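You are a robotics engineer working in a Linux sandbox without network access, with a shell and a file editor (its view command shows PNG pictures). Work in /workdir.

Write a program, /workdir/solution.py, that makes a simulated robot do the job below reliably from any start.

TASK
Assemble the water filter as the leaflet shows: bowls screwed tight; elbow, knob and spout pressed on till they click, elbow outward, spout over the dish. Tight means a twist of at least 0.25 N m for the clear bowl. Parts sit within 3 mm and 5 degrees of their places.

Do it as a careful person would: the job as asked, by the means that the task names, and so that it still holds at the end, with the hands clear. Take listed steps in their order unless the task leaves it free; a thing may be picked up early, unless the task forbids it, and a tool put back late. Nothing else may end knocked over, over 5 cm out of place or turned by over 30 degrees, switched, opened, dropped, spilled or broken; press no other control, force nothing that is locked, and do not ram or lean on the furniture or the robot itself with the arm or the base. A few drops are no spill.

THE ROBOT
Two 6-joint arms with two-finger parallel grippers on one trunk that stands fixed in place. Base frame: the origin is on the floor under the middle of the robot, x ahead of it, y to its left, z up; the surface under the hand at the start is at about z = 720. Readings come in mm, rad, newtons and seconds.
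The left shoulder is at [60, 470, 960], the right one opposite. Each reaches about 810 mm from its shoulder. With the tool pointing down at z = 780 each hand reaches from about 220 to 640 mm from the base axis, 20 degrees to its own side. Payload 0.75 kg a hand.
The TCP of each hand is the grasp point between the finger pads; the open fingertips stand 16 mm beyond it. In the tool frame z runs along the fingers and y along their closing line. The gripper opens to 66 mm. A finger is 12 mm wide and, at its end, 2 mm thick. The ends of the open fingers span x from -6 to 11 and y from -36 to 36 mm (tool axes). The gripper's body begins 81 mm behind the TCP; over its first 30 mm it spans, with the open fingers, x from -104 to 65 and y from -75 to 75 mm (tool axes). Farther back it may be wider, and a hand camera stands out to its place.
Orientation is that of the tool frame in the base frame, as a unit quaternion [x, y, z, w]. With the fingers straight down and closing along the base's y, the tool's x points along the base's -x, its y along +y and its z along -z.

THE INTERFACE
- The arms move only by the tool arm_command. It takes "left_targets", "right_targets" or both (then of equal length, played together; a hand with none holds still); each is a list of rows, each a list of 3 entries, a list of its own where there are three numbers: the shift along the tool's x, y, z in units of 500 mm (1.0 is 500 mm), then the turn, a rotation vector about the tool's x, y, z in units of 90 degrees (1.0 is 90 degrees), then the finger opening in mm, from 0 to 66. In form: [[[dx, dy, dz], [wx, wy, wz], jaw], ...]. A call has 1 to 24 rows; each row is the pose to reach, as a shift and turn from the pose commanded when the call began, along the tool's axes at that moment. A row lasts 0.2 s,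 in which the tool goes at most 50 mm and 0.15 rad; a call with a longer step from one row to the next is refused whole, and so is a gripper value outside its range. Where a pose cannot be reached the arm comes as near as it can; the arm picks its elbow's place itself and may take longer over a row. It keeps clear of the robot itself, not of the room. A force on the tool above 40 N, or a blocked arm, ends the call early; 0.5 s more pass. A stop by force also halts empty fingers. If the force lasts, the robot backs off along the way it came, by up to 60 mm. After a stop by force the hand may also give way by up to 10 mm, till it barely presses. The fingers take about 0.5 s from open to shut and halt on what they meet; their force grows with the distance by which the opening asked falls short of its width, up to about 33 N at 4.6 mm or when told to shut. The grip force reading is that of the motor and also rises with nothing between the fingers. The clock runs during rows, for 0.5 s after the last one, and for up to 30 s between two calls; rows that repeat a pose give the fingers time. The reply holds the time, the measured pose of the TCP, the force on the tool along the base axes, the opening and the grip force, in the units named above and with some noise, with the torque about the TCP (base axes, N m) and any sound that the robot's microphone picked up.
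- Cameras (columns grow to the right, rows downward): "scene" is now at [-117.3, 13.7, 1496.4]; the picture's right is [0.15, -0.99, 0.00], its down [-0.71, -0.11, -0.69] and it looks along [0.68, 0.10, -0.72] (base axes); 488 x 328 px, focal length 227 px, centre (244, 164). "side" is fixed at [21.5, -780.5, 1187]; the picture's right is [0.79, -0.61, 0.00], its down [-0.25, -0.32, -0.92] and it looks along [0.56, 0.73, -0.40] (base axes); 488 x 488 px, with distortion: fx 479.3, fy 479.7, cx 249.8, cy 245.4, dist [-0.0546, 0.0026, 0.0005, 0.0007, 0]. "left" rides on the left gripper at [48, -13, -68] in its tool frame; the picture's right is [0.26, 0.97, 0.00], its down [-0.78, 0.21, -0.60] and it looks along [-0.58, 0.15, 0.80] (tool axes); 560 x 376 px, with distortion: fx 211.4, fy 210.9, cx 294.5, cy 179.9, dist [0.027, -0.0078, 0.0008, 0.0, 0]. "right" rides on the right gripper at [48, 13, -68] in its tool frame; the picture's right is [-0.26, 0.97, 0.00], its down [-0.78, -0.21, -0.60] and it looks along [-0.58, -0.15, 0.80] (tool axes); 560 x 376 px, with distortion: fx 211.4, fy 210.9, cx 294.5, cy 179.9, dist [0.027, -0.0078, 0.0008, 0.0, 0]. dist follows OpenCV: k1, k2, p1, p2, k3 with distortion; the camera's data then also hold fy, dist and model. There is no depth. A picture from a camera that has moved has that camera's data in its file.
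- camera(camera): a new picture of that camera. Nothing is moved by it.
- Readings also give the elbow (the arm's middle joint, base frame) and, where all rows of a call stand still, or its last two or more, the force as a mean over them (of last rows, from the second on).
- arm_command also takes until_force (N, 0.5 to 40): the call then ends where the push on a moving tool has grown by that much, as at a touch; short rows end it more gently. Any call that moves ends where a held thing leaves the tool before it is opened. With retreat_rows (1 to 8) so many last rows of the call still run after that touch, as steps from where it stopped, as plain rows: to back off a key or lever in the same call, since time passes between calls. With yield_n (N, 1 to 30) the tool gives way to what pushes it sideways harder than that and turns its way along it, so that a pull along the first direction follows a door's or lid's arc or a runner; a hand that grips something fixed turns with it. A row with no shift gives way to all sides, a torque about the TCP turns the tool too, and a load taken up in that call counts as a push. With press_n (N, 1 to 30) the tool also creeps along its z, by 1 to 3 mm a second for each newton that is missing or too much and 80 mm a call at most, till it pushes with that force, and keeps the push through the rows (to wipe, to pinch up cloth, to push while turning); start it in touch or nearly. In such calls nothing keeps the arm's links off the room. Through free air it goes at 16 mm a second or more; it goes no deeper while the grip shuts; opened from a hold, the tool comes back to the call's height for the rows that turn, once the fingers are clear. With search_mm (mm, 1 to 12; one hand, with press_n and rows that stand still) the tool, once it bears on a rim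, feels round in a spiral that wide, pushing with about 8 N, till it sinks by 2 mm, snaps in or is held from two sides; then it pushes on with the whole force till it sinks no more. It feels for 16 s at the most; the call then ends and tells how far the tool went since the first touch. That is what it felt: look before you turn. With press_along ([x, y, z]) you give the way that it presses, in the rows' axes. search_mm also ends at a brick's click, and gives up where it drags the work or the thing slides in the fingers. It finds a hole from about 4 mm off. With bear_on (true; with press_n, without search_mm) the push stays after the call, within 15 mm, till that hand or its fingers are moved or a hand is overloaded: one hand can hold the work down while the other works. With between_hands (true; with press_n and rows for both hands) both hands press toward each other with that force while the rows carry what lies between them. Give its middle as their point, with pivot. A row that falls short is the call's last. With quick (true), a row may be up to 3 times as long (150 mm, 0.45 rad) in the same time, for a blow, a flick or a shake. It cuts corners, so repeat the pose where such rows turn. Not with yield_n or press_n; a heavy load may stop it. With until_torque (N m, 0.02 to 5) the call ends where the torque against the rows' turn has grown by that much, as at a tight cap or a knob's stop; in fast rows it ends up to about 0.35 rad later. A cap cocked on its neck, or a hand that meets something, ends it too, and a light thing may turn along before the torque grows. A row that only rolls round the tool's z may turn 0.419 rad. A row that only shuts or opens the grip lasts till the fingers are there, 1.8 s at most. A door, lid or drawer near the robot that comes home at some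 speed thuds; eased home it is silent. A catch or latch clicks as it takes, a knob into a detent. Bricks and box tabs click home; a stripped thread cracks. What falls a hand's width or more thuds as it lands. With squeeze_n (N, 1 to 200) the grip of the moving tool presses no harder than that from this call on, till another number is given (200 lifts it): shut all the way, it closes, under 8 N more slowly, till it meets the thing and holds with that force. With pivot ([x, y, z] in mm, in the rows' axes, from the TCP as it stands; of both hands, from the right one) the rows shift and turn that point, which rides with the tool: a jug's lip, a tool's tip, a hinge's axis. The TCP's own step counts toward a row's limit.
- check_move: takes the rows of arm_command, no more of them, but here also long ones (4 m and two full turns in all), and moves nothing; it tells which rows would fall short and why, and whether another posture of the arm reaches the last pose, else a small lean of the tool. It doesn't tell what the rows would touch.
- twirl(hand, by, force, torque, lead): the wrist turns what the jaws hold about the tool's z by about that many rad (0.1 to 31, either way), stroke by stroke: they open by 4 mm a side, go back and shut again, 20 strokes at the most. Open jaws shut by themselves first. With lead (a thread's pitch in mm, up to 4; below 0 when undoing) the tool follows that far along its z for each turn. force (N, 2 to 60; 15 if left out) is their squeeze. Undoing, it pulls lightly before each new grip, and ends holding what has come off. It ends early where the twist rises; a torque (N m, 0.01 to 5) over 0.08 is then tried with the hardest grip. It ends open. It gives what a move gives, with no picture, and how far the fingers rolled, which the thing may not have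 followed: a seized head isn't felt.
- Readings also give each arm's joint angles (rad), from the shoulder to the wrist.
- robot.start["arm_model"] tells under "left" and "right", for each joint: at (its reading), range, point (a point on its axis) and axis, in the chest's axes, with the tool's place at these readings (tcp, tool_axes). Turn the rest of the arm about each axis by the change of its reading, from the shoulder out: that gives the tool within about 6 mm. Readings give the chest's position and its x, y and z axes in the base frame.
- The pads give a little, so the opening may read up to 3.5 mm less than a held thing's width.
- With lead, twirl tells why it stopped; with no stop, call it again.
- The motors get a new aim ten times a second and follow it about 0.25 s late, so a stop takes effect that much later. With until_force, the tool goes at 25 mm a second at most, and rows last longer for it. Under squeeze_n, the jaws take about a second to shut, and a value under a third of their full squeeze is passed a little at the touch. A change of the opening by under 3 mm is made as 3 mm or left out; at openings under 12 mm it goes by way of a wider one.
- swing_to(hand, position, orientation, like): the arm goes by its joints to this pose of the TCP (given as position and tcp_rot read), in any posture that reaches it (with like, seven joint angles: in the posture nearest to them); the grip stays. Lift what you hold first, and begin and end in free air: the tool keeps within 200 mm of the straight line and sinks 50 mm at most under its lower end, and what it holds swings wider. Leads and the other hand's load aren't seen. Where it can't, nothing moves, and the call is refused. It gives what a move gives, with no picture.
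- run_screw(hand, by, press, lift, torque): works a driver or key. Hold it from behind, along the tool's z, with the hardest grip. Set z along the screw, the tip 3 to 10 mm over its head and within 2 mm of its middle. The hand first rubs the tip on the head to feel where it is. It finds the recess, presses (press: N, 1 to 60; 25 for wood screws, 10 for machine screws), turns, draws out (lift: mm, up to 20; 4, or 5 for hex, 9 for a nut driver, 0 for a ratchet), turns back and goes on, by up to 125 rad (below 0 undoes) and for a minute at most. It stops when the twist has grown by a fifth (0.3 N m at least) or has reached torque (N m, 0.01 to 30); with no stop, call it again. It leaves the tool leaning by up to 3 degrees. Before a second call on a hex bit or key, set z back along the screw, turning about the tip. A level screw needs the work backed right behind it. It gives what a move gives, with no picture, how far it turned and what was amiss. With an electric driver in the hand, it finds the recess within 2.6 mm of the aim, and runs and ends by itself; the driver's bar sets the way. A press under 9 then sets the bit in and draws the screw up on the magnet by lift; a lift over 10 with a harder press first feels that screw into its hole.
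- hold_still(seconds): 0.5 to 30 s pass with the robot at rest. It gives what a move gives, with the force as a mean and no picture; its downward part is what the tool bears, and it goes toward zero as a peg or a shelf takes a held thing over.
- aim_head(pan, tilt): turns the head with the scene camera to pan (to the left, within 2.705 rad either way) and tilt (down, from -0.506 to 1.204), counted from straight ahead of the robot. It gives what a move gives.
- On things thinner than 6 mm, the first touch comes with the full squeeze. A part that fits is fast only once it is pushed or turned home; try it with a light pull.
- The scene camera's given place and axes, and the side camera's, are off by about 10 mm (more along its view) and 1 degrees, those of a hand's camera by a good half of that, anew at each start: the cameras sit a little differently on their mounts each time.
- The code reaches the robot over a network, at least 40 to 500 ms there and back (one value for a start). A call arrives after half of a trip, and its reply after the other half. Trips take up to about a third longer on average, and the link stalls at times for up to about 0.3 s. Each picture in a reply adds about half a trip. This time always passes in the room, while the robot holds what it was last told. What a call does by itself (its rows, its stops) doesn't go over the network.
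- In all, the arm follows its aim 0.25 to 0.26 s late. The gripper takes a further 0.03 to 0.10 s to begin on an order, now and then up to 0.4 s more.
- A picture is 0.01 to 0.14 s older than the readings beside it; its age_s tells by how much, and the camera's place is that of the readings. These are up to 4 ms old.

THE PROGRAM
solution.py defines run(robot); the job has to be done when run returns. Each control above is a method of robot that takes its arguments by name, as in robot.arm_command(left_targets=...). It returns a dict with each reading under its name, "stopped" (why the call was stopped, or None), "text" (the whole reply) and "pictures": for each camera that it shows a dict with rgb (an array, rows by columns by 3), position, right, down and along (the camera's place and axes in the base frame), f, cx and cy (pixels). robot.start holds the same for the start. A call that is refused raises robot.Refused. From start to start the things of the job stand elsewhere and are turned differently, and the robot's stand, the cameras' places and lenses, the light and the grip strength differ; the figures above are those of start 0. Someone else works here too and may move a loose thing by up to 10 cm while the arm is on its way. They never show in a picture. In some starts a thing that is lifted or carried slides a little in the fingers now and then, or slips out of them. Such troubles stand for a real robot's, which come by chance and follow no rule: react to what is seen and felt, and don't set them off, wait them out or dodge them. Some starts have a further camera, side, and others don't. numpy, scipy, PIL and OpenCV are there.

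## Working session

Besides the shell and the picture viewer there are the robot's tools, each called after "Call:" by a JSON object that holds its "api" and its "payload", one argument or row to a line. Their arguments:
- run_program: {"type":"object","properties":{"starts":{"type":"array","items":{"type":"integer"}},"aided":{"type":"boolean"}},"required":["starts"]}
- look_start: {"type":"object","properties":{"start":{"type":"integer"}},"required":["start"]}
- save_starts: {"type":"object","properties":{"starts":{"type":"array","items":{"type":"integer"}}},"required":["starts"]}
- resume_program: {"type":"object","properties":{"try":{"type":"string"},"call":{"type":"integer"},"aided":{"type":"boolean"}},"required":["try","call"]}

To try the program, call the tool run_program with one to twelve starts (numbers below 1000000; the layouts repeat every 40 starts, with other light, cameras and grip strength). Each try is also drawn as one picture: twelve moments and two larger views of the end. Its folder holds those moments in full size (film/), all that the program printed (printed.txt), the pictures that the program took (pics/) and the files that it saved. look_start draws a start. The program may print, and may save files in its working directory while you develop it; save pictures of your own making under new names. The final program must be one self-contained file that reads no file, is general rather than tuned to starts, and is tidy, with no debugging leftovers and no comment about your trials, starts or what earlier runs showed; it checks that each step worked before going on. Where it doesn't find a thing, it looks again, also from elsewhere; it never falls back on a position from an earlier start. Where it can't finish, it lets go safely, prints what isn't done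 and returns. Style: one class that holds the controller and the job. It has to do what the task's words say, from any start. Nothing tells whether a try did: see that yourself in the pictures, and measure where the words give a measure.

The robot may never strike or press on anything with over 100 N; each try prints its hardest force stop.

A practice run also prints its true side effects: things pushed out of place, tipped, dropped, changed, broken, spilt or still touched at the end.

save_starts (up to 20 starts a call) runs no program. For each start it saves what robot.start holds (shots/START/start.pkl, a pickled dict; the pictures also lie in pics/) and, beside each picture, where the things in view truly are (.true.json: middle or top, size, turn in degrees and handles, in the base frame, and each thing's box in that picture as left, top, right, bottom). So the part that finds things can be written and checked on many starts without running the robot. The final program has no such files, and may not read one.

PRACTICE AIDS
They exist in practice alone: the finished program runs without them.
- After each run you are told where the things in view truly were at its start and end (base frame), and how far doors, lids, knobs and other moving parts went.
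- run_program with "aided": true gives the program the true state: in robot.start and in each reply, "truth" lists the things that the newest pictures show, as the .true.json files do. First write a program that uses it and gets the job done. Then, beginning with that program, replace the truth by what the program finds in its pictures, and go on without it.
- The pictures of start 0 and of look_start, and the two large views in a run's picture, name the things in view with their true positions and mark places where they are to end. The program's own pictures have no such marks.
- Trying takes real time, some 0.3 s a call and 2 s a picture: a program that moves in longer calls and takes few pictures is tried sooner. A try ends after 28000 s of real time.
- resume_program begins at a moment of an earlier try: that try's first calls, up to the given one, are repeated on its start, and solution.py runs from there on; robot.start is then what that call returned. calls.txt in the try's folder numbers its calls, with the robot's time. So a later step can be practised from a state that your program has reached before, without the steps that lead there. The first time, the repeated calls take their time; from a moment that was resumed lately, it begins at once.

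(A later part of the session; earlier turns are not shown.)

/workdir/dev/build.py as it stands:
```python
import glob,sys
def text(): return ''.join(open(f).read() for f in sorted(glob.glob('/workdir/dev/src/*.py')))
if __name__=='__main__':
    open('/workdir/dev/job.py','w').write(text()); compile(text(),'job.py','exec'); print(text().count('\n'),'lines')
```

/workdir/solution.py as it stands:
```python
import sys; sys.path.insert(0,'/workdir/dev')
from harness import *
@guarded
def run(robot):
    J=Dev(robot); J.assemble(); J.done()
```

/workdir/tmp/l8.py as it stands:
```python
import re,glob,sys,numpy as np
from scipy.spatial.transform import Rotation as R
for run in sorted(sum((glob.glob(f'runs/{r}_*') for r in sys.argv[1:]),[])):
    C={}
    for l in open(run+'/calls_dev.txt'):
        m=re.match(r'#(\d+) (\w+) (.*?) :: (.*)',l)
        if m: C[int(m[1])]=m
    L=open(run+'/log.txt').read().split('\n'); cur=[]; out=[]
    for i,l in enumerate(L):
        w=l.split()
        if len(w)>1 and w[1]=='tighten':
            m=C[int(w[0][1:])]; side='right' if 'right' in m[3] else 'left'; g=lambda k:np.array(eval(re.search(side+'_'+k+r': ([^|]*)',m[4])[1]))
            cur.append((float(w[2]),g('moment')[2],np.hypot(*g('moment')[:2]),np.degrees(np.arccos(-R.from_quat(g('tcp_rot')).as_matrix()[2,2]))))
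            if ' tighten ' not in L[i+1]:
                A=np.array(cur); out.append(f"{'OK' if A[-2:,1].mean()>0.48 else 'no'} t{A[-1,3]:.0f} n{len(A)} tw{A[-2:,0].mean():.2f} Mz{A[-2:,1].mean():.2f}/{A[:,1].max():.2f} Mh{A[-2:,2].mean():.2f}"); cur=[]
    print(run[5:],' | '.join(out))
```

Call:
{"api": "run_program", "payload": {
  "starts": [300,307,302,290,291,292,293,294,295,296],
  "aided": true
}}

```text
start 300: the program ran to its end; ended at 1626 s after 911 calls; force stops 0; side effects: none; picture: runs/058_start300/film.png
truly, at the start (base frame, mm): red seal ring middle [364.0, 27.0, 734.0], turned -90.0 degrees; sediment candle middle [591.0, 177.0, 767.0], turned 104.0 degrees; red seal ring middle [362.0, -64.0, 734.0], turned -92.0 degrees; carbon candle middle [322.0, 204.0, 767.0], turned -3.0 degrees; red seal ring middle [365.0, -144.0, 734.0], turned -89.0 degrees; ceramic candle middle [345.0, 121.0, 767.0], turned 58.0 degrees; drip dish middle [369.0, -433.0, 732.0], turned 96.0 degrees; drip grid middle [368.0, -246.0, 727.0], turned 90.0 degrees; clear bowl middle [415.0, 196.0, 748.0], turned 3.0 degrees; clear bowl middle [562.0, 355.0, 748.0], turned 57.0 degrees; clear bowl middle [343.0, 305.0, 748.0], turned 115.0 degrees; blue inlet elbow middle [569.0, -186.0, 729.0], turned -16.0 degrees; green knob middle [563.0, -115.0, 730.0], turned 23.0 degrees; chrome spout middle [635.0, -494.0, 730.0], turned -43.0 degrees; filter base middle [475.0, -98.0, 746.0], turned -90.0 degrees
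truly, at the end (base frame, mm): red seal ring middle [470.0, 35.0, 750.0], turned -110.0 degrees; sediment candle middle [471.0, 35.0, 795.0], turned 92.0 degrees; red seal ring middle [469.0, -52.0, 750.0], turned 128.0 degrees; carbon candle middle [469.0, -52.0, 795.0], turned 145.0 degrees; red seal ring middle [468.0, -139.0, 750.0], turned -137.0 degrees; ceramic candle middle [468.0, -139.0, 795.0], turned 84.0 degrees; drip dish middle [466.0, -283.0, 743.0], turned 126.0 degrees; drip grid middle [466.0, -283.0, 756.0], turned 107.0 degrees; clear bowl middle [468.0, -139.0, 801.0], turned -49.0 degrees; clear bowl middle [470.0, 35.0, 801.0], turned 71.0 degrees; clear bowl middle [469.0, -52.0, 801.0], turned 145.0 degrees; blue inlet elbow middle [471.0, 108.0, 765.0], turned -90.0 degrees; green knob middle [439.0, -212.0, 759.0], turned 100.0 degrees; chrome spout middle [482.0, -246.0, 827.0], turned -89.0 degrees
A bowl is tight: the wrist read 0.53 N m.
A bowl is tight: the wrist read 0.55 N m.
A bowl is tight: the wrist read 0.57 N m.
The filter is assembled.
calls 911 real 2058s cpu 75s sim 1625.7 mem 291

start 307: the program ran to its end; ended at 1368 s after 803 calls; force stops 0; side effects: none; picture: runs/058_start307/film.png
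truly, at the start (base frame, mm): red seal ring middle [268.0, 121.0, 734.0], turned -90.0 degrees; sediment candle middle [381.0, 492.0, 767.0], turned -74.0 degrees; red seal ring middle [264.0, 40.0, 734.0], turned -90.0 degrees; carbon candle middle [291.0, 436.0, 767.0], turned -91.0 degrees; red seal ring middle [263.0, -53.0, 734.0], turned -88.0 degrees; ceramic candle middle [424.0, 274.0, 767.0], turned 120.0 degrees; drip dish middle [410.0, -272.0, 732.0], turned -114.0 degrees; drip grid middle [563.0, -307.0, 727.0], turned 84.0 degrees; clear bowl middle [262.0, 301.0, 748.0], turned 131.0 degrees; clear bowl middle [424.0, 364.0, 748.0], turned 17.0 degrees; clear bowl middle [634.0, 301.0, 748.0], turned 57.0 degrees; blue inlet elbow middle [343.0, -275.0, 729.0], turned 93.0 degrees; green knob middle [496.0, -120.0, 730.0], turned 170.0 degrees; chrome spout middle [428.0, -424.0, 733.0], turned 164.0 degrees; filter base middle [375.0, 2.0, 746.0], turned -90.0 degrees; leaflet middle [666.0, -22.0, 853.0], turned -79.0 degrees
truly, at the end (base frame, mm): red seal ring middle [365.0, 53.0, 750.0], turned -63.0 degrees; sediment candle middle [365.0, 139.0, 795.0], turned -116.0 degrees; red seal ring middle [366.0, 139.0, 750.0], turned -151.0 degrees; carbon candle middle [365.0, 52.0, 795.0], turned 162.0 degrees; red seal ring middle [366.0, -36.0, 750.0], turned -29.0 degrees; ceramic candle middle [365.0, -35.0, 795.0], turned -130.0 degrees; drip dish middle [365.0, -179.0, 743.0], turned -98.0 degrees; drip grid middle [364.0, -179.0, 756.0], turned 143.0 degrees; clear bowl middle [365.0, -35.0, 801.0], turned 145.0 degrees; clear bowl middle [365.0, 139.0, 801.0], turned 53.0 degrees; clear bowl middle [365.0, 52.0, 801.0], turned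 -151.0 degrees; blue inlet elbow middle [365.0, 212.0, 765.0], turned -92.0 degrees; green knob middle [337.0, -108.0, 759.0], turned 179.0 degrees; chrome spout middle [379.0, -142.0, 827.0], turned -89.0 degrees
A bowl is tight: the wrist read 0.53 N m.
A bowl is tight: the wrist read 0.56 N m.
A bowl is tight: the wrist read 0.55 N m.
The filter is assembled.
calls 803 real 1797s cpu 69s sim 1367.9 mem 291

start 302: the program ran to its end; ended at 1774 s after 839 calls; force stops 0; side effects: none; picture: runs/058_start302/film.png
truly, at the start (base frame, mm): red seal ring middle [268.0, 182.0, 734.0], turned -89.0 degrees; sediment candle middle [536.0, 495.0, 767.0], turned 127.0 degrees; red seal ring middle [262.0, 94.0, 734.0], turned -89.0 degrees; carbon candle middle [313.0, 448.0, 767.0], turned -134.0 degrees; red seal ring middle [260.0, 0.0, 734.0], turned -89.0 degrees; ceramic candle middle [286.0, 336.0, 767.0], turned 158.0 degrees; drip dish middle [542.0, -244.0, 732.0], turned 164.0 degrees; drip grid middle [260.0, -131.0, 727.0], turned 141.0 degrees; clear bowl middle [553.0, 374.0, 748.0], turned 113.0 degrees; clear bowl middle [415.0, 497.0, 748.0], turned 172.0 degrees; clear bowl middle [394.0, 380.0, 748.0], turned -87.0 degrees; blue inlet elbow middle [378.0, -388.0, 729.0], turned -116.0 degrees; green knob middle [472.0, -66.0, 730.0], turned -116.0 degrees; chrome spout middle [266.0, -299.0, 730.0], turned 173.0 degrees; filter base middle [375.0, 52.0, 746.0], turned -90.0 degrees; leaflet middle [667.0, 72.0, 853.0], turned -100.0 degrees
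truly, at the end (base frame, mm): red seal ring middle [372.0, 190.0, 750.0], turned -129.0 degrees; sediment candle middle [373.0, 189.0, 795.0], turned 81.0 degrees; red seal ring middle [372.0, 16.0, 750.0], turned -143.0 degrees; carbon candle middle [373.0, 103.0, 795.0], turned 169.0 degrees; red seal ring middle [372.0, 103.0, 750.0], turned 14.0 degrees; ceramic candle middle [372.0, 16.0, 795.0], turned 41.0 degrees; drip dish middle [371.0, -128.0, 743.0], turned -175.0 degrees; drip grid middle [370.0, -128.0, 756.0], turned 157.0 degrees; clear bowl middle [373.0, 190.0, 801.0], turned 41.0 degrees; clear bowl middle [372.0, 16.0, 801.0], turned 142.0 degrees; clear bowl middle [372.0, 103.0, 801.0], turned -155.0 degrees; blue inlet elbow middle [373.0, 263.0, 765.0], turned -90.0 degrees; green knob middle [343.0, -57.0, 759.0], turned -100.0 degrees; chrome spout middle [385.0, -91.0, 827.0], turned -90.0 degrees
A bowl is tight: the wrist read 0.53 N m.
A bowl is tight: the wrist read 0.55 N m.
A bowl is tight: the wrist read 0.51 N m.
Mishap: there is no free way for the arm.
Mishap: the spout is not where it was.
The filter is assembled.
calls 839 real 2099s cpu 52s sim 1773.9 mem 293

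start 290: the program ran to its end; ended at 2132 s after 1217 calls; force stops 0; side effects: none; picture: runs/058_start290/film.png
truly, at the start (base frame, mm): red seal ring middle [314.0, 77.0, 734.0], turned -90.0 degrees; sediment candle middle [402.0, 434.0, 767.0], turned -51.0 degrees; red seal ring middle [314.0, -10.0, 734.0], turned -90.0 degrees; carbon candle middle [314.0, 343.0, 767.0], turned -172.0 degrees; red seal ring middle [314.0, -97.0, 734.0], turned -90.0 degrees; ceramic candle middle [395.0, 293.0, 767.0], turned 77.0 degrees; drip dish middle [367.0, -398.0, 732.0], turned 13.0 degrees; drip grid middle [315.0, -302.0, 727.0], turned -68.0 degrees; clear bowl middle [502.0, 451.0, 748.0], turned -139.0 degrees; clear bowl middle [664.0, 248.0, 748.0], turned 90.0 degrees; clear bowl middle [538.0, -21.0, 748.0], turned 23.0 degrees; blue inlet elbow middle [596.0, -374.0, 729.0], turned 81.0 degrees; green knob middle [424.0, -472.0, 730.0], turned -109.0 degrees; chrome spout middle [520.0, -414.0, 806.0], turned -90.0 degrees; filter base middle [425.0, -48.0, 746.0], turned -90.0 degrees; leaflet middle [716.0, -63.0, 853.0], turned -89.0 degrees
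truly, at the end (base frame, mm): red seal ring middle [418.0, 10.0, 750.0], turned 29.0 degrees; sediment candle middle [416.0, 97.0, 795.0], turned -94.0 degrees; red seal ring middle [416.0, 98.0, 750.0], turned 178.0 degrees; carbon candle middle [417.0, 10.0, 795.0], turned -67.0 degrees; red seal ring middle [420.0, -77.0, 750.0], turned 152.0 degrees; ceramic candle middle [419.0, -77.0, 795.0], turned 5.0 degrees; drip dish middle [422.0, -221.0, 743.0], turned 47.0 degrees; drip grid middle [422.0, -220.0, 756.0], turned -40.0 degrees; clear bowl middle [415.0, 97.0, 801.0], turned 72.0 degrees; clear bowl middle [417.0, 10.0, 801.0], turned -171.0 degrees; clear bowl middle [419.0, -77.0, 801.0], turned -92.0 degrees; blue inlet elbow middle [414.0, 170.0, 765.0], turned -89.0 degrees; green knob middle [392.0, -150.0, 759.0], turned -48.0 degrees; chrome spout middle [435.0, -184.0, 827.0], turned -87.0 degrees
Mishap: the ceramic does not go into its seat.
A bowl is tight: the wrist read 0.48 N m.
Mishap: the bowl is not where it was.
A bowl is tight: the wrist read 0.50 N m.
A bowl is tight: the wrist read 0.57 N m.
Mishap: the spout does not go into its seat.
Mishap: the spout does not go into its seat.
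Mishap: the load has slipped out of the fingers.
The filter is assembled.
calls 1217 real 2451s cpu 98s sim 2131.9 mem 338

start 291: the program ran to its end; ended at 1535 s after 922 calls; force stops 0; side effects: none; picture: runs/058_start291/film.png
truly, at the start (base frame, mm): red seal ring middle [361.0, 35.0, 734.0], turned -90.0 degrees; sediment candle middle [407.0, 380.0, 767.0], turned -99.0 degrees; red seal ring middle [364.0, -59.0, 734.0], turned -92.0 degrees; carbon candle middle [391.0, 293.0, 767.0], turned 98.0 degrees; red seal ring middle [364.0, -147.0, 734.0], turned -90.0 degrees; ceramic candle middle [309.0, 144.0, 767.0], turned 161.0 degrees; drip dish middle [380.0, -330.0, 732.0], turned 176.0 degrees; drip grid middle [463.0, -385.0, 727.0], turned -159.0 degrees; clear bowl middle [457.0, 195.0, 748.0], turned 149.0 degrees; clear bowl middle [569.0, 376.0, 748.0], turned -9.0 degrees; clear bowl middle [621.0, 122.0, 748.0], turned 79.0 degrees; blue inlet elbow middle [630.0, -159.0, 729.0], turned -172.0 degrees; green knob middle [597.0, -283.0, 730.0], turned -65.0 degrees; chrome spout middle [572.0, -485.0, 733.0], turned -171.0 degrees; filter base middle [475.0, -98.0, 746.0], turned -90.0 degrees
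truly, at the end (base frame, mm): red seal ring middle [471.0, 33.0, 750.0], turned -114.0 degrees; sediment candle middle [472.0, 33.0, 795.0], turned -25.0 degrees; red seal ring middle [468.0, -142.0, 750.0], turned -63.0 degrees; carbon candle middle [470.0, -54.0, 795.0], turned -92.0 degrees; red seal ring middle [470.0, -55.0, 750.0], turned -46.0 degrees; ceramic candle middle [469.0, -142.0, 795.0], turned 170.0 degrees; drip dish middle [467.0, -286.0, 743.0], turned -175.0 degrees; drip grid middle [467.0, -286.0, 756.0], turned -107.0 degrees; clear bowl middle [472.0, 33.0, 801.0], turned 69.0 degrees; clear bowl middle [469.0, -141.0, 801.0], turned 142.0 degrees; clear bowl middle [470.0, -54.0, 801.0], turned 178.0 degrees; blue inlet elbow middle [472.0, 106.0, 765.0], turned -89.0 degrees; green knob middle [440.0, -214.0, 759.0], turned -47.0 degrees; chrome spout middle [480.0, -248.0, 827.0], turned -92.0 degrees
A bowl is tight: the wrist read 0.52 N m.
A bowl is tight: the wrist read 0.50 N m.
A bowl is tight: the wrist read 0.52 N m.
The filter is assembled.
calls 922 real 1964s cpu 97s sim 1535.2 mem 293

start 292: the program ran to its end; ended at 1945 s after 1052 calls; force stops 0; side effects: none; picture: runs/058_start292/film.png
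truly, at the start (base frame, mm): red seal ring middle [314.0, 77.0, 734.0], turned -90.0 degrees; sediment candle middle [712.0, 183.0, 767.0], turned 48.0 degrees; red seal ring middle [316.0, -12.0, 734.0], turned -87.0 degrees; carbon candle middle [295.0, 240.0, 767.0], turned -64.0 degrees; red seal ring middle [314.0, -97.0, 734.0], turned -90.0 degrees; ceramic candle middle [273.0, 389.0, 767.0], turned -40.0 degrees; drip dish middle [626.0, -417.0, 732.0], turned 41.0 degrees; drip grid middle [316.0, -265.0, 727.0], turned -118.0 degrees; clear bowl middle [416.0, 263.0, 748.0], turned 90.0 degrees; clear bowl middle [472.0, 399.0, 748.0], turned -40.0 degrees; clear bowl middle [517.0, 267.0, 748.0], turned -166.0 degrees; blue inlet elbow middle [402.0, -372.0, 729.0], turned -49.0 degrees; green knob middle [536.0, 13.0, 730.0], turned -168.0 degrees; chrome spout middle [502.0, -356.0, 730.0], turned -140.0 degrees; filter base middle [425.0, -48.0, 746.0], turned -90.0 degrees; leaflet middle [715.0, -89.0, 853.0], turned -94.0 degrees
truly, at the end (base frame, mm): red seal ring middle [415.0, 87.0, 750.0], turned 50.0 degrees; sediment candle middle [416.0, 87.0, 795.0], turned 124.0 degrees; red seal ring middle [417.0, -87.0, 750.0], turned -7.0 degrees; carbon candle middle [416.0, 0.0, 795.0], turned 160.0 degrees; red seal ring middle [415.0, -1.0, 750.0], turned 89.0 degrees; ceramic candle middle [417.0, -87.0, 795.0], turned 83.0 degrees; drip dish middle [417.0, -231.0, 743.0], turned 44.0 degrees; drip grid middle [418.0, -230.0, 756.0], turned -105.0 degrees; clear bowl middle [415.0, 87.0, 801.0], turned 58.0 degrees; clear bowl middle [416.0, -87.0, 801.0], turned 176.0 degrees; clear bowl middle [416.0, 0.0, 801.0], turned 168.0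 degrees; blue inlet elbow middle [415.0, 160.0, 765.0], turned -89.0 degrees; green knob middle [389.0, -160.0, 759.0], turned 161.0 degrees; chrome spout middle [431.0, -194.0, 827.0], turned -89.0 degrees
A bowl is tight: the wrist read 0.56 N m.
A bowl is tight: the wrist read 0.49 N m.
A bowl is tight: the wrist read 0.49 N m.
Mishap: the spout does not go into its seat.
The filter is assembled.
calls 1052 real 2307s cpu 89s sim 1944.9 mem 294

start 293: the program ran to its end; ended at 1563 s after 842 calls; force stops 0; side effects: none; picture: runs/058_start293/film.png
truly, at the start (base frame, mm): red seal ring middle [311.0, 122.0, 734.0], turned -87.0 degrees; sediment candle middle [506.0, 316.0, 767.0], turned 17.0 degrees; red seal ring middle [314.0, 40.0, 734.0], turned -90.0 degrees; carbon candle middle [332.0, 357.0, 767.0], turned -40.0 degrees; red seal ring middle [316.0, -36.0, 734.0], turned -92.0 degrees; ceramic candle middle [586.0, 304.0, 767.0], turned 84.0 degrees; drip dish middle [339.0, -411.0, 732.0], turned 97.0 degrees; drip grid middle [298.0, -246.0, 727.0], turned 164.0 degrees; clear bowl middle [317.0, 218.0, 748.0], turned -122.0 degrees; clear bowl middle [436.0, 454.0, 748.0], turned -47.0 degrees; clear bowl middle [533.0, 46.0, 748.0], turned -106.0 degrees; blue inlet elbow middle [480.0, -327.0, 729.0], turned -135.0 degrees; green knob middle [278.0, -167.0, 730.0], turned 160.0 degrees; chrome spout middle [653.0, -401.0, 730.0], turned -31.0 degrees; filter base middle [425.0, 2.0, 746.0], turned -90.0 degrees; leaflet middle [693.0, 10.0, 853.0], turned -89.0 degrees
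truly, at the end (base frame, mm): red seal ring middle [414.0, 54.0, 750.0], turned -33.0 degrees; sediment candle middle [415.0, 141.0, 795.0], turned -10.0 degrees; red seal ring middle [415.0, -33.0, 750.0], turned -18.0 degrees; carbon candle middle [415.0, 54.0, 795.0], turned -165.0 degrees; red seal ring middle [415.0, 141.0, 750.0], turned -140.0 degrees; ceramic candle middle [415.0, -33.0, 795.0], turned 7.0 degrees; drip dish middle [415.0, -176.0, 743.0], turned 128.0 degrees; drip grid middle [414.0, -176.0, 756.0], turned -173.0 degrees; clear bowl middle [415.0, 54.0, 801.0], turned -154.0 degrees; clear bowl middle [415.0, -33.0, 801.0], turned -169.0 degrees; clear bowl middle [415.0, 141.0, 801.0], turned 1.0 degrees; blue inlet elbow middle [415.0, 215.0, 765.0], turned -91.0 degrees; green knob middle [387.0, -105.0, 759.0], turned -168.0 degrees; chrome spout middle [429.0, -139.0, 827.0], turned -90.0 degrees
A bowl is tight: the wrist read 0.51 N m.
A bowl is tight: the wrist read 0.52 N m.
A bowl is tight: the wrist read 0.52 N m.
Mishap: the dish is not where it was.
The filter is assembled.
calls 842 real 2005s cpu 67s sim 1562.6 mem 292

start 294: the program ran to its end; ended at 1348 s after 796 calls; force stops 0; side effects: none; picture: runs/058_start294/film.png
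truly, at the start (base frame, mm): red seal ring middle [314.0, 127.0, 734.0], turned -90.0 degrees; sediment candle middle [677.0, 259.0, 767.0], turned 35.0 degrees; red seal ring middle [314.0, 40.0, 734.0], turned -90.0 degrees; carbon candle middle [402.0, 321.0, 767.0], turned -92.0 degrees; red seal ring middle [314.0, -47.0, 734.0], turned -90.0 degrees; ceramic candle middle [567.0, 396.0, 767.0], turned 2.0 degrees; drip dish middle [567.0, -448.0, 732.0], turned 151.0 degrees; drip grid middle [309.0, -235.0, 727.0], turned -93.0 degrees; clear bowl middle [350.0, 424.0, 748.0], turned 37.0 degrees; clear bowl middle [300.0, 230.0, 748.0], turned 132.0 degrees; clear bowl middle [542.0, 182.0, 748.0], turned 76.0 degrees; blue inlet elbow middle [274.0, -314.0, 729.0], turned 177.0 degrees; green knob middle [289.0, -132.0, 730.0], turned -147.0 degrees; chrome spout middle [338.0, -371.0, 730.0], turned 85.0 degrees; filter base middle [425.0, 2.0, 746.0], turned -90.0 degrees; leaflet middle [701.0, -35.0, 853.0], turned -90.0 degrees
truly, at the end (base frame, mm): red seal ring middle [414.0, 54.0, 750.0], turned -151.0 degrees; sediment candle middle [414.0, 140.0, 795.0], turned 84.0 degrees; red seal ring middle [414.0, 140.0, 750.0], turned -133.0 degrees; carbon candle middle [414.0, 53.0, 795.0], turned -93.0 degrees; red seal ring middle [415.0, -33.0, 750.0], turned -61.0 degrees; ceramic candle middle [415.0, -34.0, 795.0], turned -102.0 degrees; drip dish middle [416.0, -178.0, 743.0], turned -99.0 degrees; drip grid middle [417.0, -179.0, 756.0], turned -37.0 degrees; clear bowl middle [414.0, 53.0, 801.0], turned 176.0 degrees; clear bowl middle [415.0, -34.0, 801.0], turned 160.0 degrees; clear bowl middle [414.0, 140.0, 801.0], turned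 40.0 degrees; blue inlet elbow middle [414.0, 213.0, 765.0], turned -92.0 degrees; green knob middle [387.0, -107.0, 759.0], turned -116.0 degrees; chrome spout middle [429.0, -141.0, 827.0], turned -90.0 degrees
A bowl is tight: the wrist read 0.50 N m.
A bowl is tight: the wrist read 0.52 N m.
A bowl is tight: the wrist read 0.49 N m.
The spout is fast, but does not look quite in its place.
The filter is assembled.
calls 796 real 1809s cpu 46s sim 1348.1 mem 293

start 295: the program ran to its end; ended at 1689 s after 895 calls; force stops 0; side effects: none; picture: runs/058_start295/film.png
truly, at the start (base frame, mm): red seal ring middle [314.0, 84.0, 734.0], turned -89.0 degrees; sediment candle middle [307.0, 388.0, 767.0], turned -66.0 degrees; red seal ring middle [314.0, -10.0, 734.0], turned -90.0 degrees; carbon candle middle [312.0, 244.0, 767.0], turned -179.0 degrees; red seal ring middle [314.0, -97.0, 734.0], turned -90.0 degrees; ceramic candle middle [375.0, 254.0, 767.0], turned 1.0 degrees; drip dish middle [296.0, -184.0, 732.0], turned -114.0 degrees; drip grid middle [304.0, -284.0, 727.0], turned -90.0 degrees; clear bowl middle [520.0, 403.0, 748.0], turned -10.0 degrees; clear bowl middle [681.0, 235.0, 748.0], turned 23.0 degrees; clear bowl middle [492.0, 277.0, 748.0], turned -125.0 degrees; blue inlet elbow middle [408.0, -312.0, 729.0], turned 173.0 degrees; green knob middle [710.0, -379.0, 730.0], turned -151.0 degrees; chrome spout middle [525.0, -435.0, 735.0], turned -25.0 degrees; filter base middle [425.0, -48.0, 746.0], turned -90.0 degrees; leaflet middle [594.0, -61.0, 853.0], turned -92.0 degrees
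truly, at the end (base frame, mm): red seal ring middle [405.0, 74.0, 750.0], turned -141.0 degrees; sediment candle middle [405.0, 73.0, 795.0], turned -25.0 degrees; red seal ring middle [398.0, -101.0, 750.0], turned 142.0 degrees; carbon candle middle [401.0, -14.0, 795.0], turned 48.0 degrees; red seal ring middle [401.0, -13.0, 750.0], turned 139.0 degrees; ceramic candle middle [398.0, -101.0, 795.0], turned -90.0 degrees; drip dish middle [391.0, -244.0, 743.0], turned -73.0 degrees; drip grid middle [391.0, -244.0, 756.0], turned -62.0 degrees; clear bowl middle [401.0, -13.0, 801.0], turned -173.0 degrees; clear bowl middle [397.0, -100.0, 801.0], turned -164.0 degrees; clear bowl middle [405.0, 73.0, 801.0], turned 54.0 degrees; blue inlet elbow middle [408.0, 147.0, 765.0], turned -93.0 degrees; green knob middle [366.0, -172.0, 759.0], turned -58.0 degrees; chrome spout middle [407.0, -208.0, 827.0], turned -92.0 degrees
A bowl is tight: the wrist read 0.48 N m.
A bowl is tight: the wrist read 0.54 N m.
A bowl is tight: the wrist read 0.50 N m.
The filter is assembled.
calls 895 real 2005s cpu 78s sim 1688.4 mem 337

start 296: the program ran to its end; ended at 1366 s after 738 calls; force stops 0; side effects: none; picture: runs/058_start296/film.png
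truly, at the start (base frame, mm): red seal ring middle [313.0, 165.0, 734.0], turned -86.0 degrees; sediment candle middle [371.0, 345.0, 767.0], turned 82.0 degrees; red seal ring middle [314.0, 90.0, 734.0], turned -90.0 degrees; carbon candle middle [338.0, 423.0, 767.0], turned -39.0 degrees; red seal ring middle [316.0, 1.0, 734.0], turned -92.0 degrees; ceramic candle middle [628.0, 373.0, 767.0], turned 56.0 degrees; drip dish middle [443.0, -340.0, 732.0], turned 6.0 degrees; drip grid middle [358.0, -239.0, 727.0], turned -93.0 degrees; clear bowl middle [519.0, 350.0, 748.0], turned 146.0 degrees; clear bowl middle [317.0, 266.0, 748.0], turned 125.0 degrees; clear bowl middle [461.0, 547.0, 748.0], turned -130.0 degrees; blue inlet elbow middle [269.0, -311.0, 729.0], turned 53.0 degrees; green knob middle [333.0, -164.0, 730.0], turned -155.0 degrees; chrome spout middle [587.0, -295.0, 733.0], turned -112.0 degrees; filter base middle [425.0, 52.0, 746.0], turned -90.0 degrees; leaflet middle [710.0, 77.0, 853.0], turned -85.0 degrees
truly, at the end (base frame, mm): red seal ring middle [412.0, 16.0, 750.0], turned 105.0 degrees; sediment candle middle [415.0, 190.0, 795.0], turned 81.0 degrees; red seal ring middle [416.0, 191.0, 750.0], turned -132.0 degrees; carbon candle middle [414.0, 103.0, 795.0], turned -85.0 degrees; red seal ring middle [414.0, 104.0, 750.0], turned -121.0 degrees; ceramic candle middle [413.0, 16.0, 795.0], turned 8.0 degrees; drip dish middle [409.0, -128.0, 743.0], turned -85.0 degrees; drip grid middle [409.0, -128.0, 756.0], turned -49.0 degrees; clear bowl middle [416.0, 191.0, 801.0], turned 39.0 degrees; clear bowl middle [413.0, 17.0, 801.0], turned 145.0 degrees; clear bowl middle [414.0, 104.0, 801.0], turned -154.0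 degrees; blue inlet elbow middle [417.0, 264.0, 765.0], turned -90.0 degrees; green knob middle [383.0, -56.0, 759.0], turned -113.0 degrees; chrome spout middle [425.0, -91.0, 827.0], turned -91.0 degrees
A bowl is tight: the wrist read 0.52 N m.
A bowl is tight: the wrist read 0.51 N m.
A bowl is tight: the wrist read 0.51 N m.
The filter is assembled.
calls 738 real 1835s cpu 45s sim 1365.4 mem 293
```

```bash
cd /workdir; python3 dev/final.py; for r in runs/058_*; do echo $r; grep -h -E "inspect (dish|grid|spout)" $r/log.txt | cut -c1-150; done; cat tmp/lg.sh
```

```text
unused local plan cost
unused local plan cost
unused global _
2070 lines; longest 130 ; >130: 0
runs/058_start290
#874 inspect dish 0.56 170 [0.42 0.22 -2.71 -0.28 0.23 -1.51]
#902 inspect grid 0.82 138 [0.05 0.75 -1.15 0.13 -1.42 2.39]
#1180 inspect spout 0.62 311 [-0.35 -0.70 -0.30 0.76 0.54 -72.4]
#1213 inspect spout 0.64 322 [-0.48 -0.58 1.83 0.84 -0.17 2.84]
runs/058_start291
#801 inspect dish 0.67 210 [0.68 -0.04 -0.77 -0.21 0.72 1.25]
#828 inspect grid 0.84 140 [0.43 -0.68 -1.27 0.41 -0.93 1.98]
#893 inspect spout 0.75 357 [-0.19 -0.86 2.48 0.08 0.33 -39.1]
#918 inspect spout 0.70 306 [-0.30 -0.27 1.64 -0.02 -0.60 -0.63]
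runs/058_start292
#844 inspect dish 0.68 204 [0.83 0.07 -3.1 0.67 0.13 -1.47]
#871 inspect grid 0.86 144 [0.40 0.27 -1.06 0.30 -1.20 2.35]
#1020 inspect spout 0.59 263 [-0.10 -0.58 0.35 -0.42 0.03 -39.7]
#1048 inspect spout 0.68 337 [-0.10 -0.22 0.83 0.18 -0.50 1.88]
runs/058_start293
#736 inspect dish 0.64 194 [0.81 0.51 -2.91 0.44 0.48 -1.15]
#767 inspect grid 0.83 138 [-0.30 -0.07 -1.55 0.07 -1.71 2.23]
#810 inspect spout 0.62 310 [-0.16 -0.84 3.3 0.82 0.19 -57.3]
#838 inspect spout 0.67 325 [-0.15 -0.18 2.54 0.04 -0.29 0.62]
runs/058_start294
#695 inspect dish 0.68 210 [0.44 0.22 -0.72 -0.40 0.75 0.40]
#726 inspect grid 0.85 142 [0.90 -0.20 -1.41 0.69 -0.84 3.0]
#765 inspect spout 0.68 333 [-0.30 -0.85 1.25 0.76 0.39 -46.7]
#792 inspect spout 0.72 356 [-0.44 -0.84 2.90 0.42 0.18 1.21]
runs/058_start295
#771 inspect dish 0.58 175 [-0.40 0.35 -2.43 1.10 -0.84 -1.73]
#798 inspect grid 0.82 138 [-0.11 0.56 -1.90 0.16 -1.56 2.76]
#863 inspect spout 0.61 310 [-0.08 -0.24 3.4 -0.05 0.07 -88.1]
#891 inspect spout 0.63 296 [-0.04 0.38 -0.26 -0.25 -0.55 1.18]
runs/058_start296
#633 inspect dish 0.63 192 [0.16 0.32 -0.71 -0.29 0.92 1.21]
#662 inspect grid 0.84 144 [0.13 -0.51 -1.76 0.76 -1.27 -0.07]
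#704 inspect spout 0.68 337 [-0.04 -0.51 0.20 0.45 -0.12 -57.8]
#733 inspect spout 0.70 316 [-0.21 -0.50 -0.29 -0.19 -0.49 1.74]
runs/058_start300
#792 inspect dish 0.66 202 [1.28 0.31 -3.1 1.36 -0.25 -2.47]
#818 inspect grid 0.82 138 [-0.15 -0.16 -1.61 0.13 -1.36 1.84]
#878 inspect spout 0.73 352 [-0.18 -0.67 2.23 0.03 0.24 -43.4]
#907 inspect spout 0.63 316 [-0.68 -0.63 -0.24 -0.57 -0.25 1.37]
runs/058_start302
#705 inspect dish 0.61 186 [0.13 0.16 -2.34 1.08 -0.79 -1.70]
#736 inspect grid 0.88 149 [0.04 -0.15 -1.90 0.44 -1.11 0.57]
#804 inspect spout 0.59 270 [-0.16 -0.38 2.52 0.31 0.36 -33.9]
#835 inspect spout 0.69 327 [-0.48 -0.45 -2.30 0.17 -0.80 1.92]
runs/058_start307
#679 inspect dish 0.61 186 [0.11 0.57 -3.3 0.71 -0.95 2.74]
#707 inspect grid 0.80 134 [0.31 -0.01 -1.77 0.74 -1.01 1.01]
#772 inspect spout 0.62 305 [-0.23 -0.69 2.57 0.11 -0.10 -12.2]
#799 inspect spout 0.61 265 [-0.16 -0.31 2.11 0.11 0.14 1.40]
#!/bin/bash
# lg.sh RUN from to [grep -v pattern]
awk -v a=$2 -v b=$3 '{n=substr($1,2)+0; if(n>=a&&n<=b)print}' /workdir/runs/$1/log.txt | grep -vE "${4:-checkpoint|settled}" | cut -c1-${5:-140}
```

```bash
cd /workdir && python3 tmp/l8.py 058 2>&1 | tail -40; grep -n -E "trouble" runs/058_*/log.txt | cut -c1-200
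```

```text
058_start290 OK t3 n8 tw0.48 Mz0.48/0.59 Mh0.23 | OK t10 n7 tw0.50 Mz0.50/0.65 Mh0.15 | OK t4 n11 tw0.57 Mz0.57/0.70 Mh0.31
058_start291 OK t16 n4 tw0.52 Mz0.52/0.68 Mh0.18 | OK t6 n6 tw0.50 Mz0.50/0.59 Mh0.24 | OK t3 n4 tw0.52 Mz0.52/0.57 Mh0.43
058_start292 OK t2 n4 tw0.56 Mz0.56/0.59 Mh0.46 | OK t11 n9 tw0.49 Mz0.49/0.52 Mh0.54 | OK t3 n9 tw0.49 Mz0.49/0.51 Mh0.23
058_start293 OK t4 n5 tw0.51 Mz0.51/0.53 Mh0.17 | OK t4 n13 tw0.52 Mz0.52/0.56 Mh0.27 | OK t1 n5 tw0.52 Mz0.52/0.57 Mh0.06
058_start294 OK t2 n13 tw0.50 Mz0.50/0.53 Mh0.25 | OK t2 n13 tw0.52 Mz0.52/0.57 Mh0.15 | OK t1 n14 tw0.49 Mz0.49/0.58 Mh0.18
058_start295 OK t3 n7 tw0.48 Mz0.48/0.49 Mh0.17 | OK t15 n8 tw0.54 Mz0.54/0.60 Mh0.39 | OK t1 n9 tw0.50 Mz0.50/0.55 Mh0.44
058_start296 OK t2 n6 tw0.52 Mz0.52/0.63 Mh0.56 | OK t3 n10 tw0.51 Mz0.51/0.54 Mh0.33 | OK t9 n16 tw0.51 Mz0.51/0.53 Mh0.10
058_start300 OK t14 n8 tw0.53 Mz0.53/0.67 Mh0.22 | no t13 n12 tw0.10 Mz0.10/0.12 Mh0.31 | no t13 n12 tw0.08 Mz0.08/0.13 Mh0.30 | OK t13 n9 tw0.55 Mz0.55/0.62 Mh0.54 | OK t2 n4 tw0.57 Mz0.57/0.61 Mh0.28
058_start302 OK t1 n21 tw0.53 Mz0.53/0.56 Mh0.18 | OK t1 n8 tw0.55 Mz0.55/0.66 Mh0.38 | OK t1 n13 tw0.51 Mz0.51/0.56 Mh0.43
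058_start307 OK t2 n5 tw0.53 Mz0.53/0.55 Mh0.26 | OK t2 n5 tw0.56 Mz0.56/0.57 Mh0.08 | OK t1 n5 tw0.55 Mz0.55/0.59 Mh0.20
runs/058_start290/log.txt:155:#315 trouble the ceramic does not go into its seat
runs/058_start290/log.txt:231:#502 trouble the bowl is not where it was
runs/058_start290/log.txt:459:#935 trouble the spout does not go into its seat
runs/058_start290/log.txt:482:#1037 trouble the spout does not go into its seat
runs/058_start290/log.txt:492:#1117 trouble the load has slipped out of the fingers
runs/058_start292/log.txt:473:#903 trouble the spout does not go into its seat
runs/058_start293/log.txt:378:#686 trouble the dish is not where it was
runs/058_start302/log.txt:336:#588 trouble there is no free way for the arm
runs/058_start302/log.txt:414:#738 trouble the spout is not where it was
```

```bash
cd /workdir && sh tmp/lg.sh 058_start290 900 1220; echo; sh tmp/lg.sh 058_start292 870 1030
```

```text
#902 base 0.87 147 [0.56 -0.35 -0.96 -0.05 0.02 0.07]
#902 inspect grid 0.82 138 [0.05 0.75 -1.15 0.13 -1.42 2.39]
#902 truth base [418.0, -36.0] -89.0 grid[1, -184, 36] y-40 t0
#902 move spout right 1.80 48.96 48.00 20 True
#905 close spout 0.66 97 [2.19 0.71 -0.08 -0.15 -0.15 -1.03]
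#907 close spout 0.60 52 [0.19 -1.54 0.04 -0.33 -0.64 -0.37]
#910 gripped [21.1] [32.2]
#912 held spout 0.48 28 [0.16 -0.43 1.53 0.69 -0.32 -0.15] [21.1]
#916 swing 0.96 0.66 -0.58 [0.15 0.06 -1.02 -0.29 0.68 -6.3]
#917 held spout 0.59 34 [-0.24 -0.63 0.00 -0.06 0.01 -0.04] [21.1]
#917 base 0.78 49 [-0.52 -0.36 -0.04 0.11 0.00 -0.10]
#921 felt -3.90 [-0.27 0.90 -0.35] [2.25 0.54 17.8] [-1.50 -1.20 4.5]
#929 lowered spout [-0.34 -0.19 18.5 0.17 0.01 0.16] [-3.8 -0.40 0.20] None
#931 lowered spout [1.98 -1.41 13.8 0.12 -0.34 -0.15] [-3.3 -2.60 5.4] None
#932 lowered spout [-8.8 -0.11 -1.23 0.27 -0.59 0.09] [-1.20 -0.40 0.10] stopped in row 7 (right hand): it sank and bears again, or is held 
#933 swing 0.97 0.66 5.85 [1.43 2.05 0.02 5.2 -2.59 -2.80]
#933 lowered spout [-7.7 1.72 -0.38 5.3 -3.5 0.09] [-1.20 -0.40 0.10] stopped in row 7 (right hand): it sank and bears again, or is held fro
#933 lowered spout [-7.7 1.72 -0.38 5.3 -3.5 0.09] [-1.20 -0.40 0.10] stopped in row 7 (right hand): it sank and bears again, or is held fro
#933 lowered spout [-7.7 1.72 -0.38 5.3 -3.5 0.09] [-1.20 -0.40 0.10] stopped in row 7 (right hand): it sank and bears again, or is held fro
#935 trouble the spout does not go into its seat
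#956 base 0.88 150 [0.65 -0.25 -0.30 0.13 -0.05 -0.00]
#1004 found spout 0.79 0.50 [545.8 -374.9 731.9 0.05 0.03 -1.83]
#1004 move spout right 1.35 47.69 48.00 20 True
#1007 close spout 0.69 44 [2.23 -0.11 0.10 0.05 -0.66 -0.59]
#1009 close spout 0.56 36 [-0.61 0.79 -0.02 -0.24 0.65 0.12]
#1012 gripped [20.8] [33.4]
#1014 held spout 0.75 40 [-0.18 -1.44 -0.11 -1.26 -0.74 -0.24] [20.8]
#1018 swing 0.90 0.65 5.35 [-0.81 -2.42 -2.24 -5.3 1.10 -1.60]
#1019 held spout 0.46 23 [0.56 2.74 0.15 4.6 0.09 0.29] [20.5]
#1019 base 0.79 41 [0.36 1.70 0.20 -0.02 0.01 0.12]
#1024 felt -5.36 [-0.19 0.23 -0.95] [0.23 0.21 19.3] [-4.0 -1.80 3.6]
#1030 lowered spout [-0.26 0.11 16.8 -0.32 -0.12 -0.33] [-1.30 0.10 0.50] None
#1032 lowered spout [1.08 1.03 14.0 0.01 -0.47 0.03] [-4.0 -2.90 5.3] None
#1033 lowered spout [0.52 10.7 10.7 0.19 -0.23 1.25] [-7.4 -2.30 6.2] None
#1035 swing 0.88 0.56 3.48 [-0.70 -1.84 0.83 -3.5 0.41 -3.2]
#1035 lowered spout [-0.74 7.7 2.90 -2.70 0.21 0.87] [-0.80 0.00 0.10] stopped in row 7 (right hand): it sank and bears again, or is held fr
#1035 lowered spout [-0.74 7.7 2.90 -2.70 0.21 0.87] [-0.80 0.00 0.10] stopped in row 7 (right hand): it sank and bears again, or is held fr
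#1035 lowered spout [-0.74 7.7 2.90 -2.70 0.21 0.87] [-0.80 0.00 0.10] stopped in row 7 (right hand): it sank and bears again, or is held fr
#1037 trouble the spout does not go into its seat
#1057 base 0.94 219 [-0.51 -1.40 0.45 -0.11 0.01 -0.02]
#1107 found spout 1.17 0.81 [584.3 -356.4 732.0 -0.06 2.28 -2.15]
#1107 move spout right 5.76 8.47 7.50 20 False
#1109 close spout 0.68 100 [1.50 0.01 0.56 -0.17 -0.25 -0.14]
#1111 close spout 0.66 95 [0.24 0.13 0.78 -0.30 0.14 -0.11]
#1114 gripped [20.5] [33.4]
#1116 held spout 0.69 88 [0.01 -1.30 0.89 -0.27 0.73 0.32] [20.5]
#1117 trouble the load has slipped out of the fingers
#1127 base 0.97 224 [-0.43 0.27 0.54 -0.17 0.04 -0.07]
#1135 found spout 1.12 0.88 [408.8 -268.8 726.8 1.37 0.78 0.80]
#1135 move spout right 3.42 33.05 54.00 20 True
#1137 close spout 0.91 60 [-1.56 0.28 -5.6 0.14 -0.81 -0.04]
#1139 close spout 0.53 33 [-0.59 0.38 -0.80 0.06 0.26 0.01]
#1142 gripped [20.5] [33.0]
#1144 held spout 0.55 26 [-0.07 1.52 -0.27 1.27 0.22 -0.06] [20.5]
#1148 swing 1.18 0.62 -1.37 [0.03 -0.43 2.49 -1.36 -0.54 -0.06]
#1149 held spout 0.59 29 [-0.06 -1.22 0.12 0.02 -0.21 0.05] [20.5]
#1149 base 0.82 46 [1.13 1.09 0.02 0.02 0.00 0.09]
#1155 felt 4.95 [-0.14 0.32 -0.94] [-0.74 0.33 9.0] [-1.90 -1.60 4.4]
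#1162 lowered spout [-0.92 -0.28 17.9 -0.20 0.09 -0.51] [0.20 -0.60 1.20] None
#1164 lowered spout [-0.98 -0.92 13.8 -0.52 0.45 -0.66] [-0.10 -1.50 5.7] None
#1165 lowered spout [2.27 1.38 6.6 -0.64 0.03 0.04] [-0.60 0.30 0.40] stopped in row 7 (right hand): it sank and bears again, or is held fro
#1167 swing 1.24 0.63 0.10 [-0.01 0.04 0.12 0.09 -0.25 2.04]
#1167 lowered spout [1.69 -1.50 -0.50 -1.08 -0.31 0.22] [-0.80 -1.10 1.60] stopped in row 7 (right hand): it sank and bears again, or is hel
#1167 lowered spout [1.69 -1.50 -0.50 -1.08 -0.31 0.22] [-0.80 -1.10 1.60] stopped in row 7 (right hand): it sank and bears again, or is hel
#1180 base 0.99 110 [-0.65 -1.57 0.11 -0.04 -0.02 0.15]
#1180 inspect spout 0.62 311 [-0.35 -0.70 -0.30 0.76 0.54 -72.4]
#1180 turn right 0.54 [-72.8 0.00] 0.91 True
#1182 close spout 0.58 69 [0.19 0.10 -0.18 -0.16 0.22 0.67]
#1184 close spout 0.67 82 [-0.21 -0.44 0.15 -0.03 -0.19 0.79]
#1188 gripped [8.6] [32.9]
#1190 held spout 0.45 52 [-0.16 -0.14 1.39 -0.18 -0.63 -0.34] [8.6]
#1190 base 0.88 52 [-0.68 1.78 -0.17 0.02 0.00 -0.06]
#1194 held spout 0.47 56 [-0.03 -0.11 1.16 -0.50 0.04 -1.99] [8.6]
#1194 base 0.98 43 [-0.20 -0.85 -0.13 0.01 -0.00 0.00]
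#1199 held spout 0.47 56 [-0.14 -0.03 0.18 -0.43 -0.34 -1.61] [8.6]
#1199 base 0.96 43 [-0.09 -0.28 -0.01 0.00 -0.00 0.03]
#1200 lowered spout [-4.1 0.44 0.22 -0.00 0.33 0.28] [-1.80 -2.80 9.5]
#1201 push 10 [-0.60 -1.10 11.8] [455.7 -143.0 883.8] False
#1202 push 18 [-4.3 -4.8 17.6] [455.8 -143.0 882.7] True
#1213 base 0.98 110 [1.06 -0.22 -0.65 -0.09 0.00 -0.05]
#1213 inspect spout 0.64 322 [-0.48 -0.58 1.83 0.84 -0.17 2.84]
#1213 truth base [418.0, -36.0] -89.0 spout[14, -148, 107] y-87 t0

#871 base 0.90 156 [0.32 -0.11 0.30 -0.01 0.11 0.03]
#871 inspect grid 0.86 144 [0.40 0.27 -1.06 0.30 -1.20 2.35]
#871 truth base [416.0, -46.0] -90.0 grid[2, -184, 36] y-105 t0
#871 move spout right 2.04 35.83 54.00 20 True
#874 close spout 0.71 46 [-1.43 -0.85 3.3 0.24 0.13 0.00]
#876 close spout 0.61 41 [1.21 -0.80 -0.36 0.72 -0.68 -0.01]
#879 gripped [20.9] [32.7]
#881 held spout 0.68 36 [-0.50 0.28 0.03 0.66 1.75 -0.38] [20.9]
#885 swing 0.88 0.61 4.98 [-0.38 1.45 6.0 4.6 1.17 6.7]
#886 held spout 0.56 30 [-0.02 0.79 0.05 -0.18 -0.34 0.14] [20.8]
#886 base 0.97 57 [2.04 0.49 1.01 -0.08 0.01 0.17]
#890 felt 0.04 [-0.10 0.35 -0.93] [1.99 1.50 13.9] [-3.6 -1.20 5.7]
#896 lowered spout [0.41 1.13 16.4 0.11 0.07 -0.07] [-1.50 0.00 0.90] None
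#898 lowered spout [-3.0 -2.68 14.4 -0.59 0.31 -0.52] [-2.70 -1.10 4.7] None
#899 lowered spout [-6.2 0.37 13.8 -1.53 0.45 -1.05] [1.80 1.20 5.9] None
#901 swing 0.95 0.67 4.14 [-0.53 1.88 -7.4 3.9 0.61 6.3]
#901 lowered spout [-9.7 4.0 13.1 2.38 1.37 0.02] [3.0 2.70 4.5] None
#901 lowered spout [-9.7 4.0 13.1 2.38 1.37 0.02] [3.0 2.70 4.5] None
#903 trouble the spout does not go into its seat
#927 base 0.93 266 [-1.49 -1.12 0.78 0.12 -0.02 -0.29]
#977 found spout 1.14 0.75 [586.8 -394.6 733.0 0.79 -1.80 -1.84]
#977 move spout right 2.37 37.67 54.00 20 True
#980 close spout 0.69 81 [0.39 -0.54 -0.46 0.52 0.12 -0.01]
#982 close spout 0.55 66 [0.10 0.18 0.23 -0.23 0.08 0.05]
#985 gripped [21.1] [32.8]
#987 held spout 0.68 50 [-0.89 0.41 2.65 -0.89 0.84 -0.41] [21.1]
#990 swing 0.95 0.79 -1.92 [-0.15 0.50 -1.18 1.84 0.37 3.1]
#991 held spout 0.69 50 [-0.33 0.68 -0.35 -0.68 -0.35 0.04] [21.1]
#991 base 0.72 23 [0.65 -0.46 -0.85 0.23 -0.11 -0.06]
#995 felt -1.97 [-0.54 0.81 -0.23] [-0.07 1.23 15.9] [-4.7 -2.60 4.5]
#1004 lowered spout [-0.83 0.16 19.0 -0.29 0.07 -0.14] [-4.2 -1.50 0.40] None
#1006 lowered spout [-1.27 -2.05 7.3 -0.83 0.35 0.05] [-4.5 0.00 2.70] None
#1007 lowered spout [-1.30 -2.79 -0.99 -0.45 -0.52 0.29] [-11.9 -11.1 9.1] None
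#1008 swing 1.06 0.69 -0.44 [0.20 -0.19 5.8 0.41 0.24 -1.25]
#1008 lowered spout [-1.34 -2.66 -1.01 -0.03 -0.40 0.30] [-11.9 -11.1 9.1] None
#1008 lowered spout [-1.34 -2.66 -1.01 -0.03 -0.40 0.30] [-11.9 -11.1 9.1] None
#1020 base 0.98 137 [-0.43 0.96 -0.13 0.03 0.02 0.10]
#1020 inspect spout 0.59 263 [-0.10 -0.58 0.35 -0.42 0.03 -39.7]
#1020 turn right 0.34 [-39.9 0.00] 0.45 True
#1022 close spout 0.54 51 [0.26 -0.03 -0.23 0.16 0.25 -0.67]
#1024 close spout 0.60 67 [0.10 -0.06 -0.18 -0.08 0.17 -0.14]
#1029 gripped [8.5] [32.7]
```

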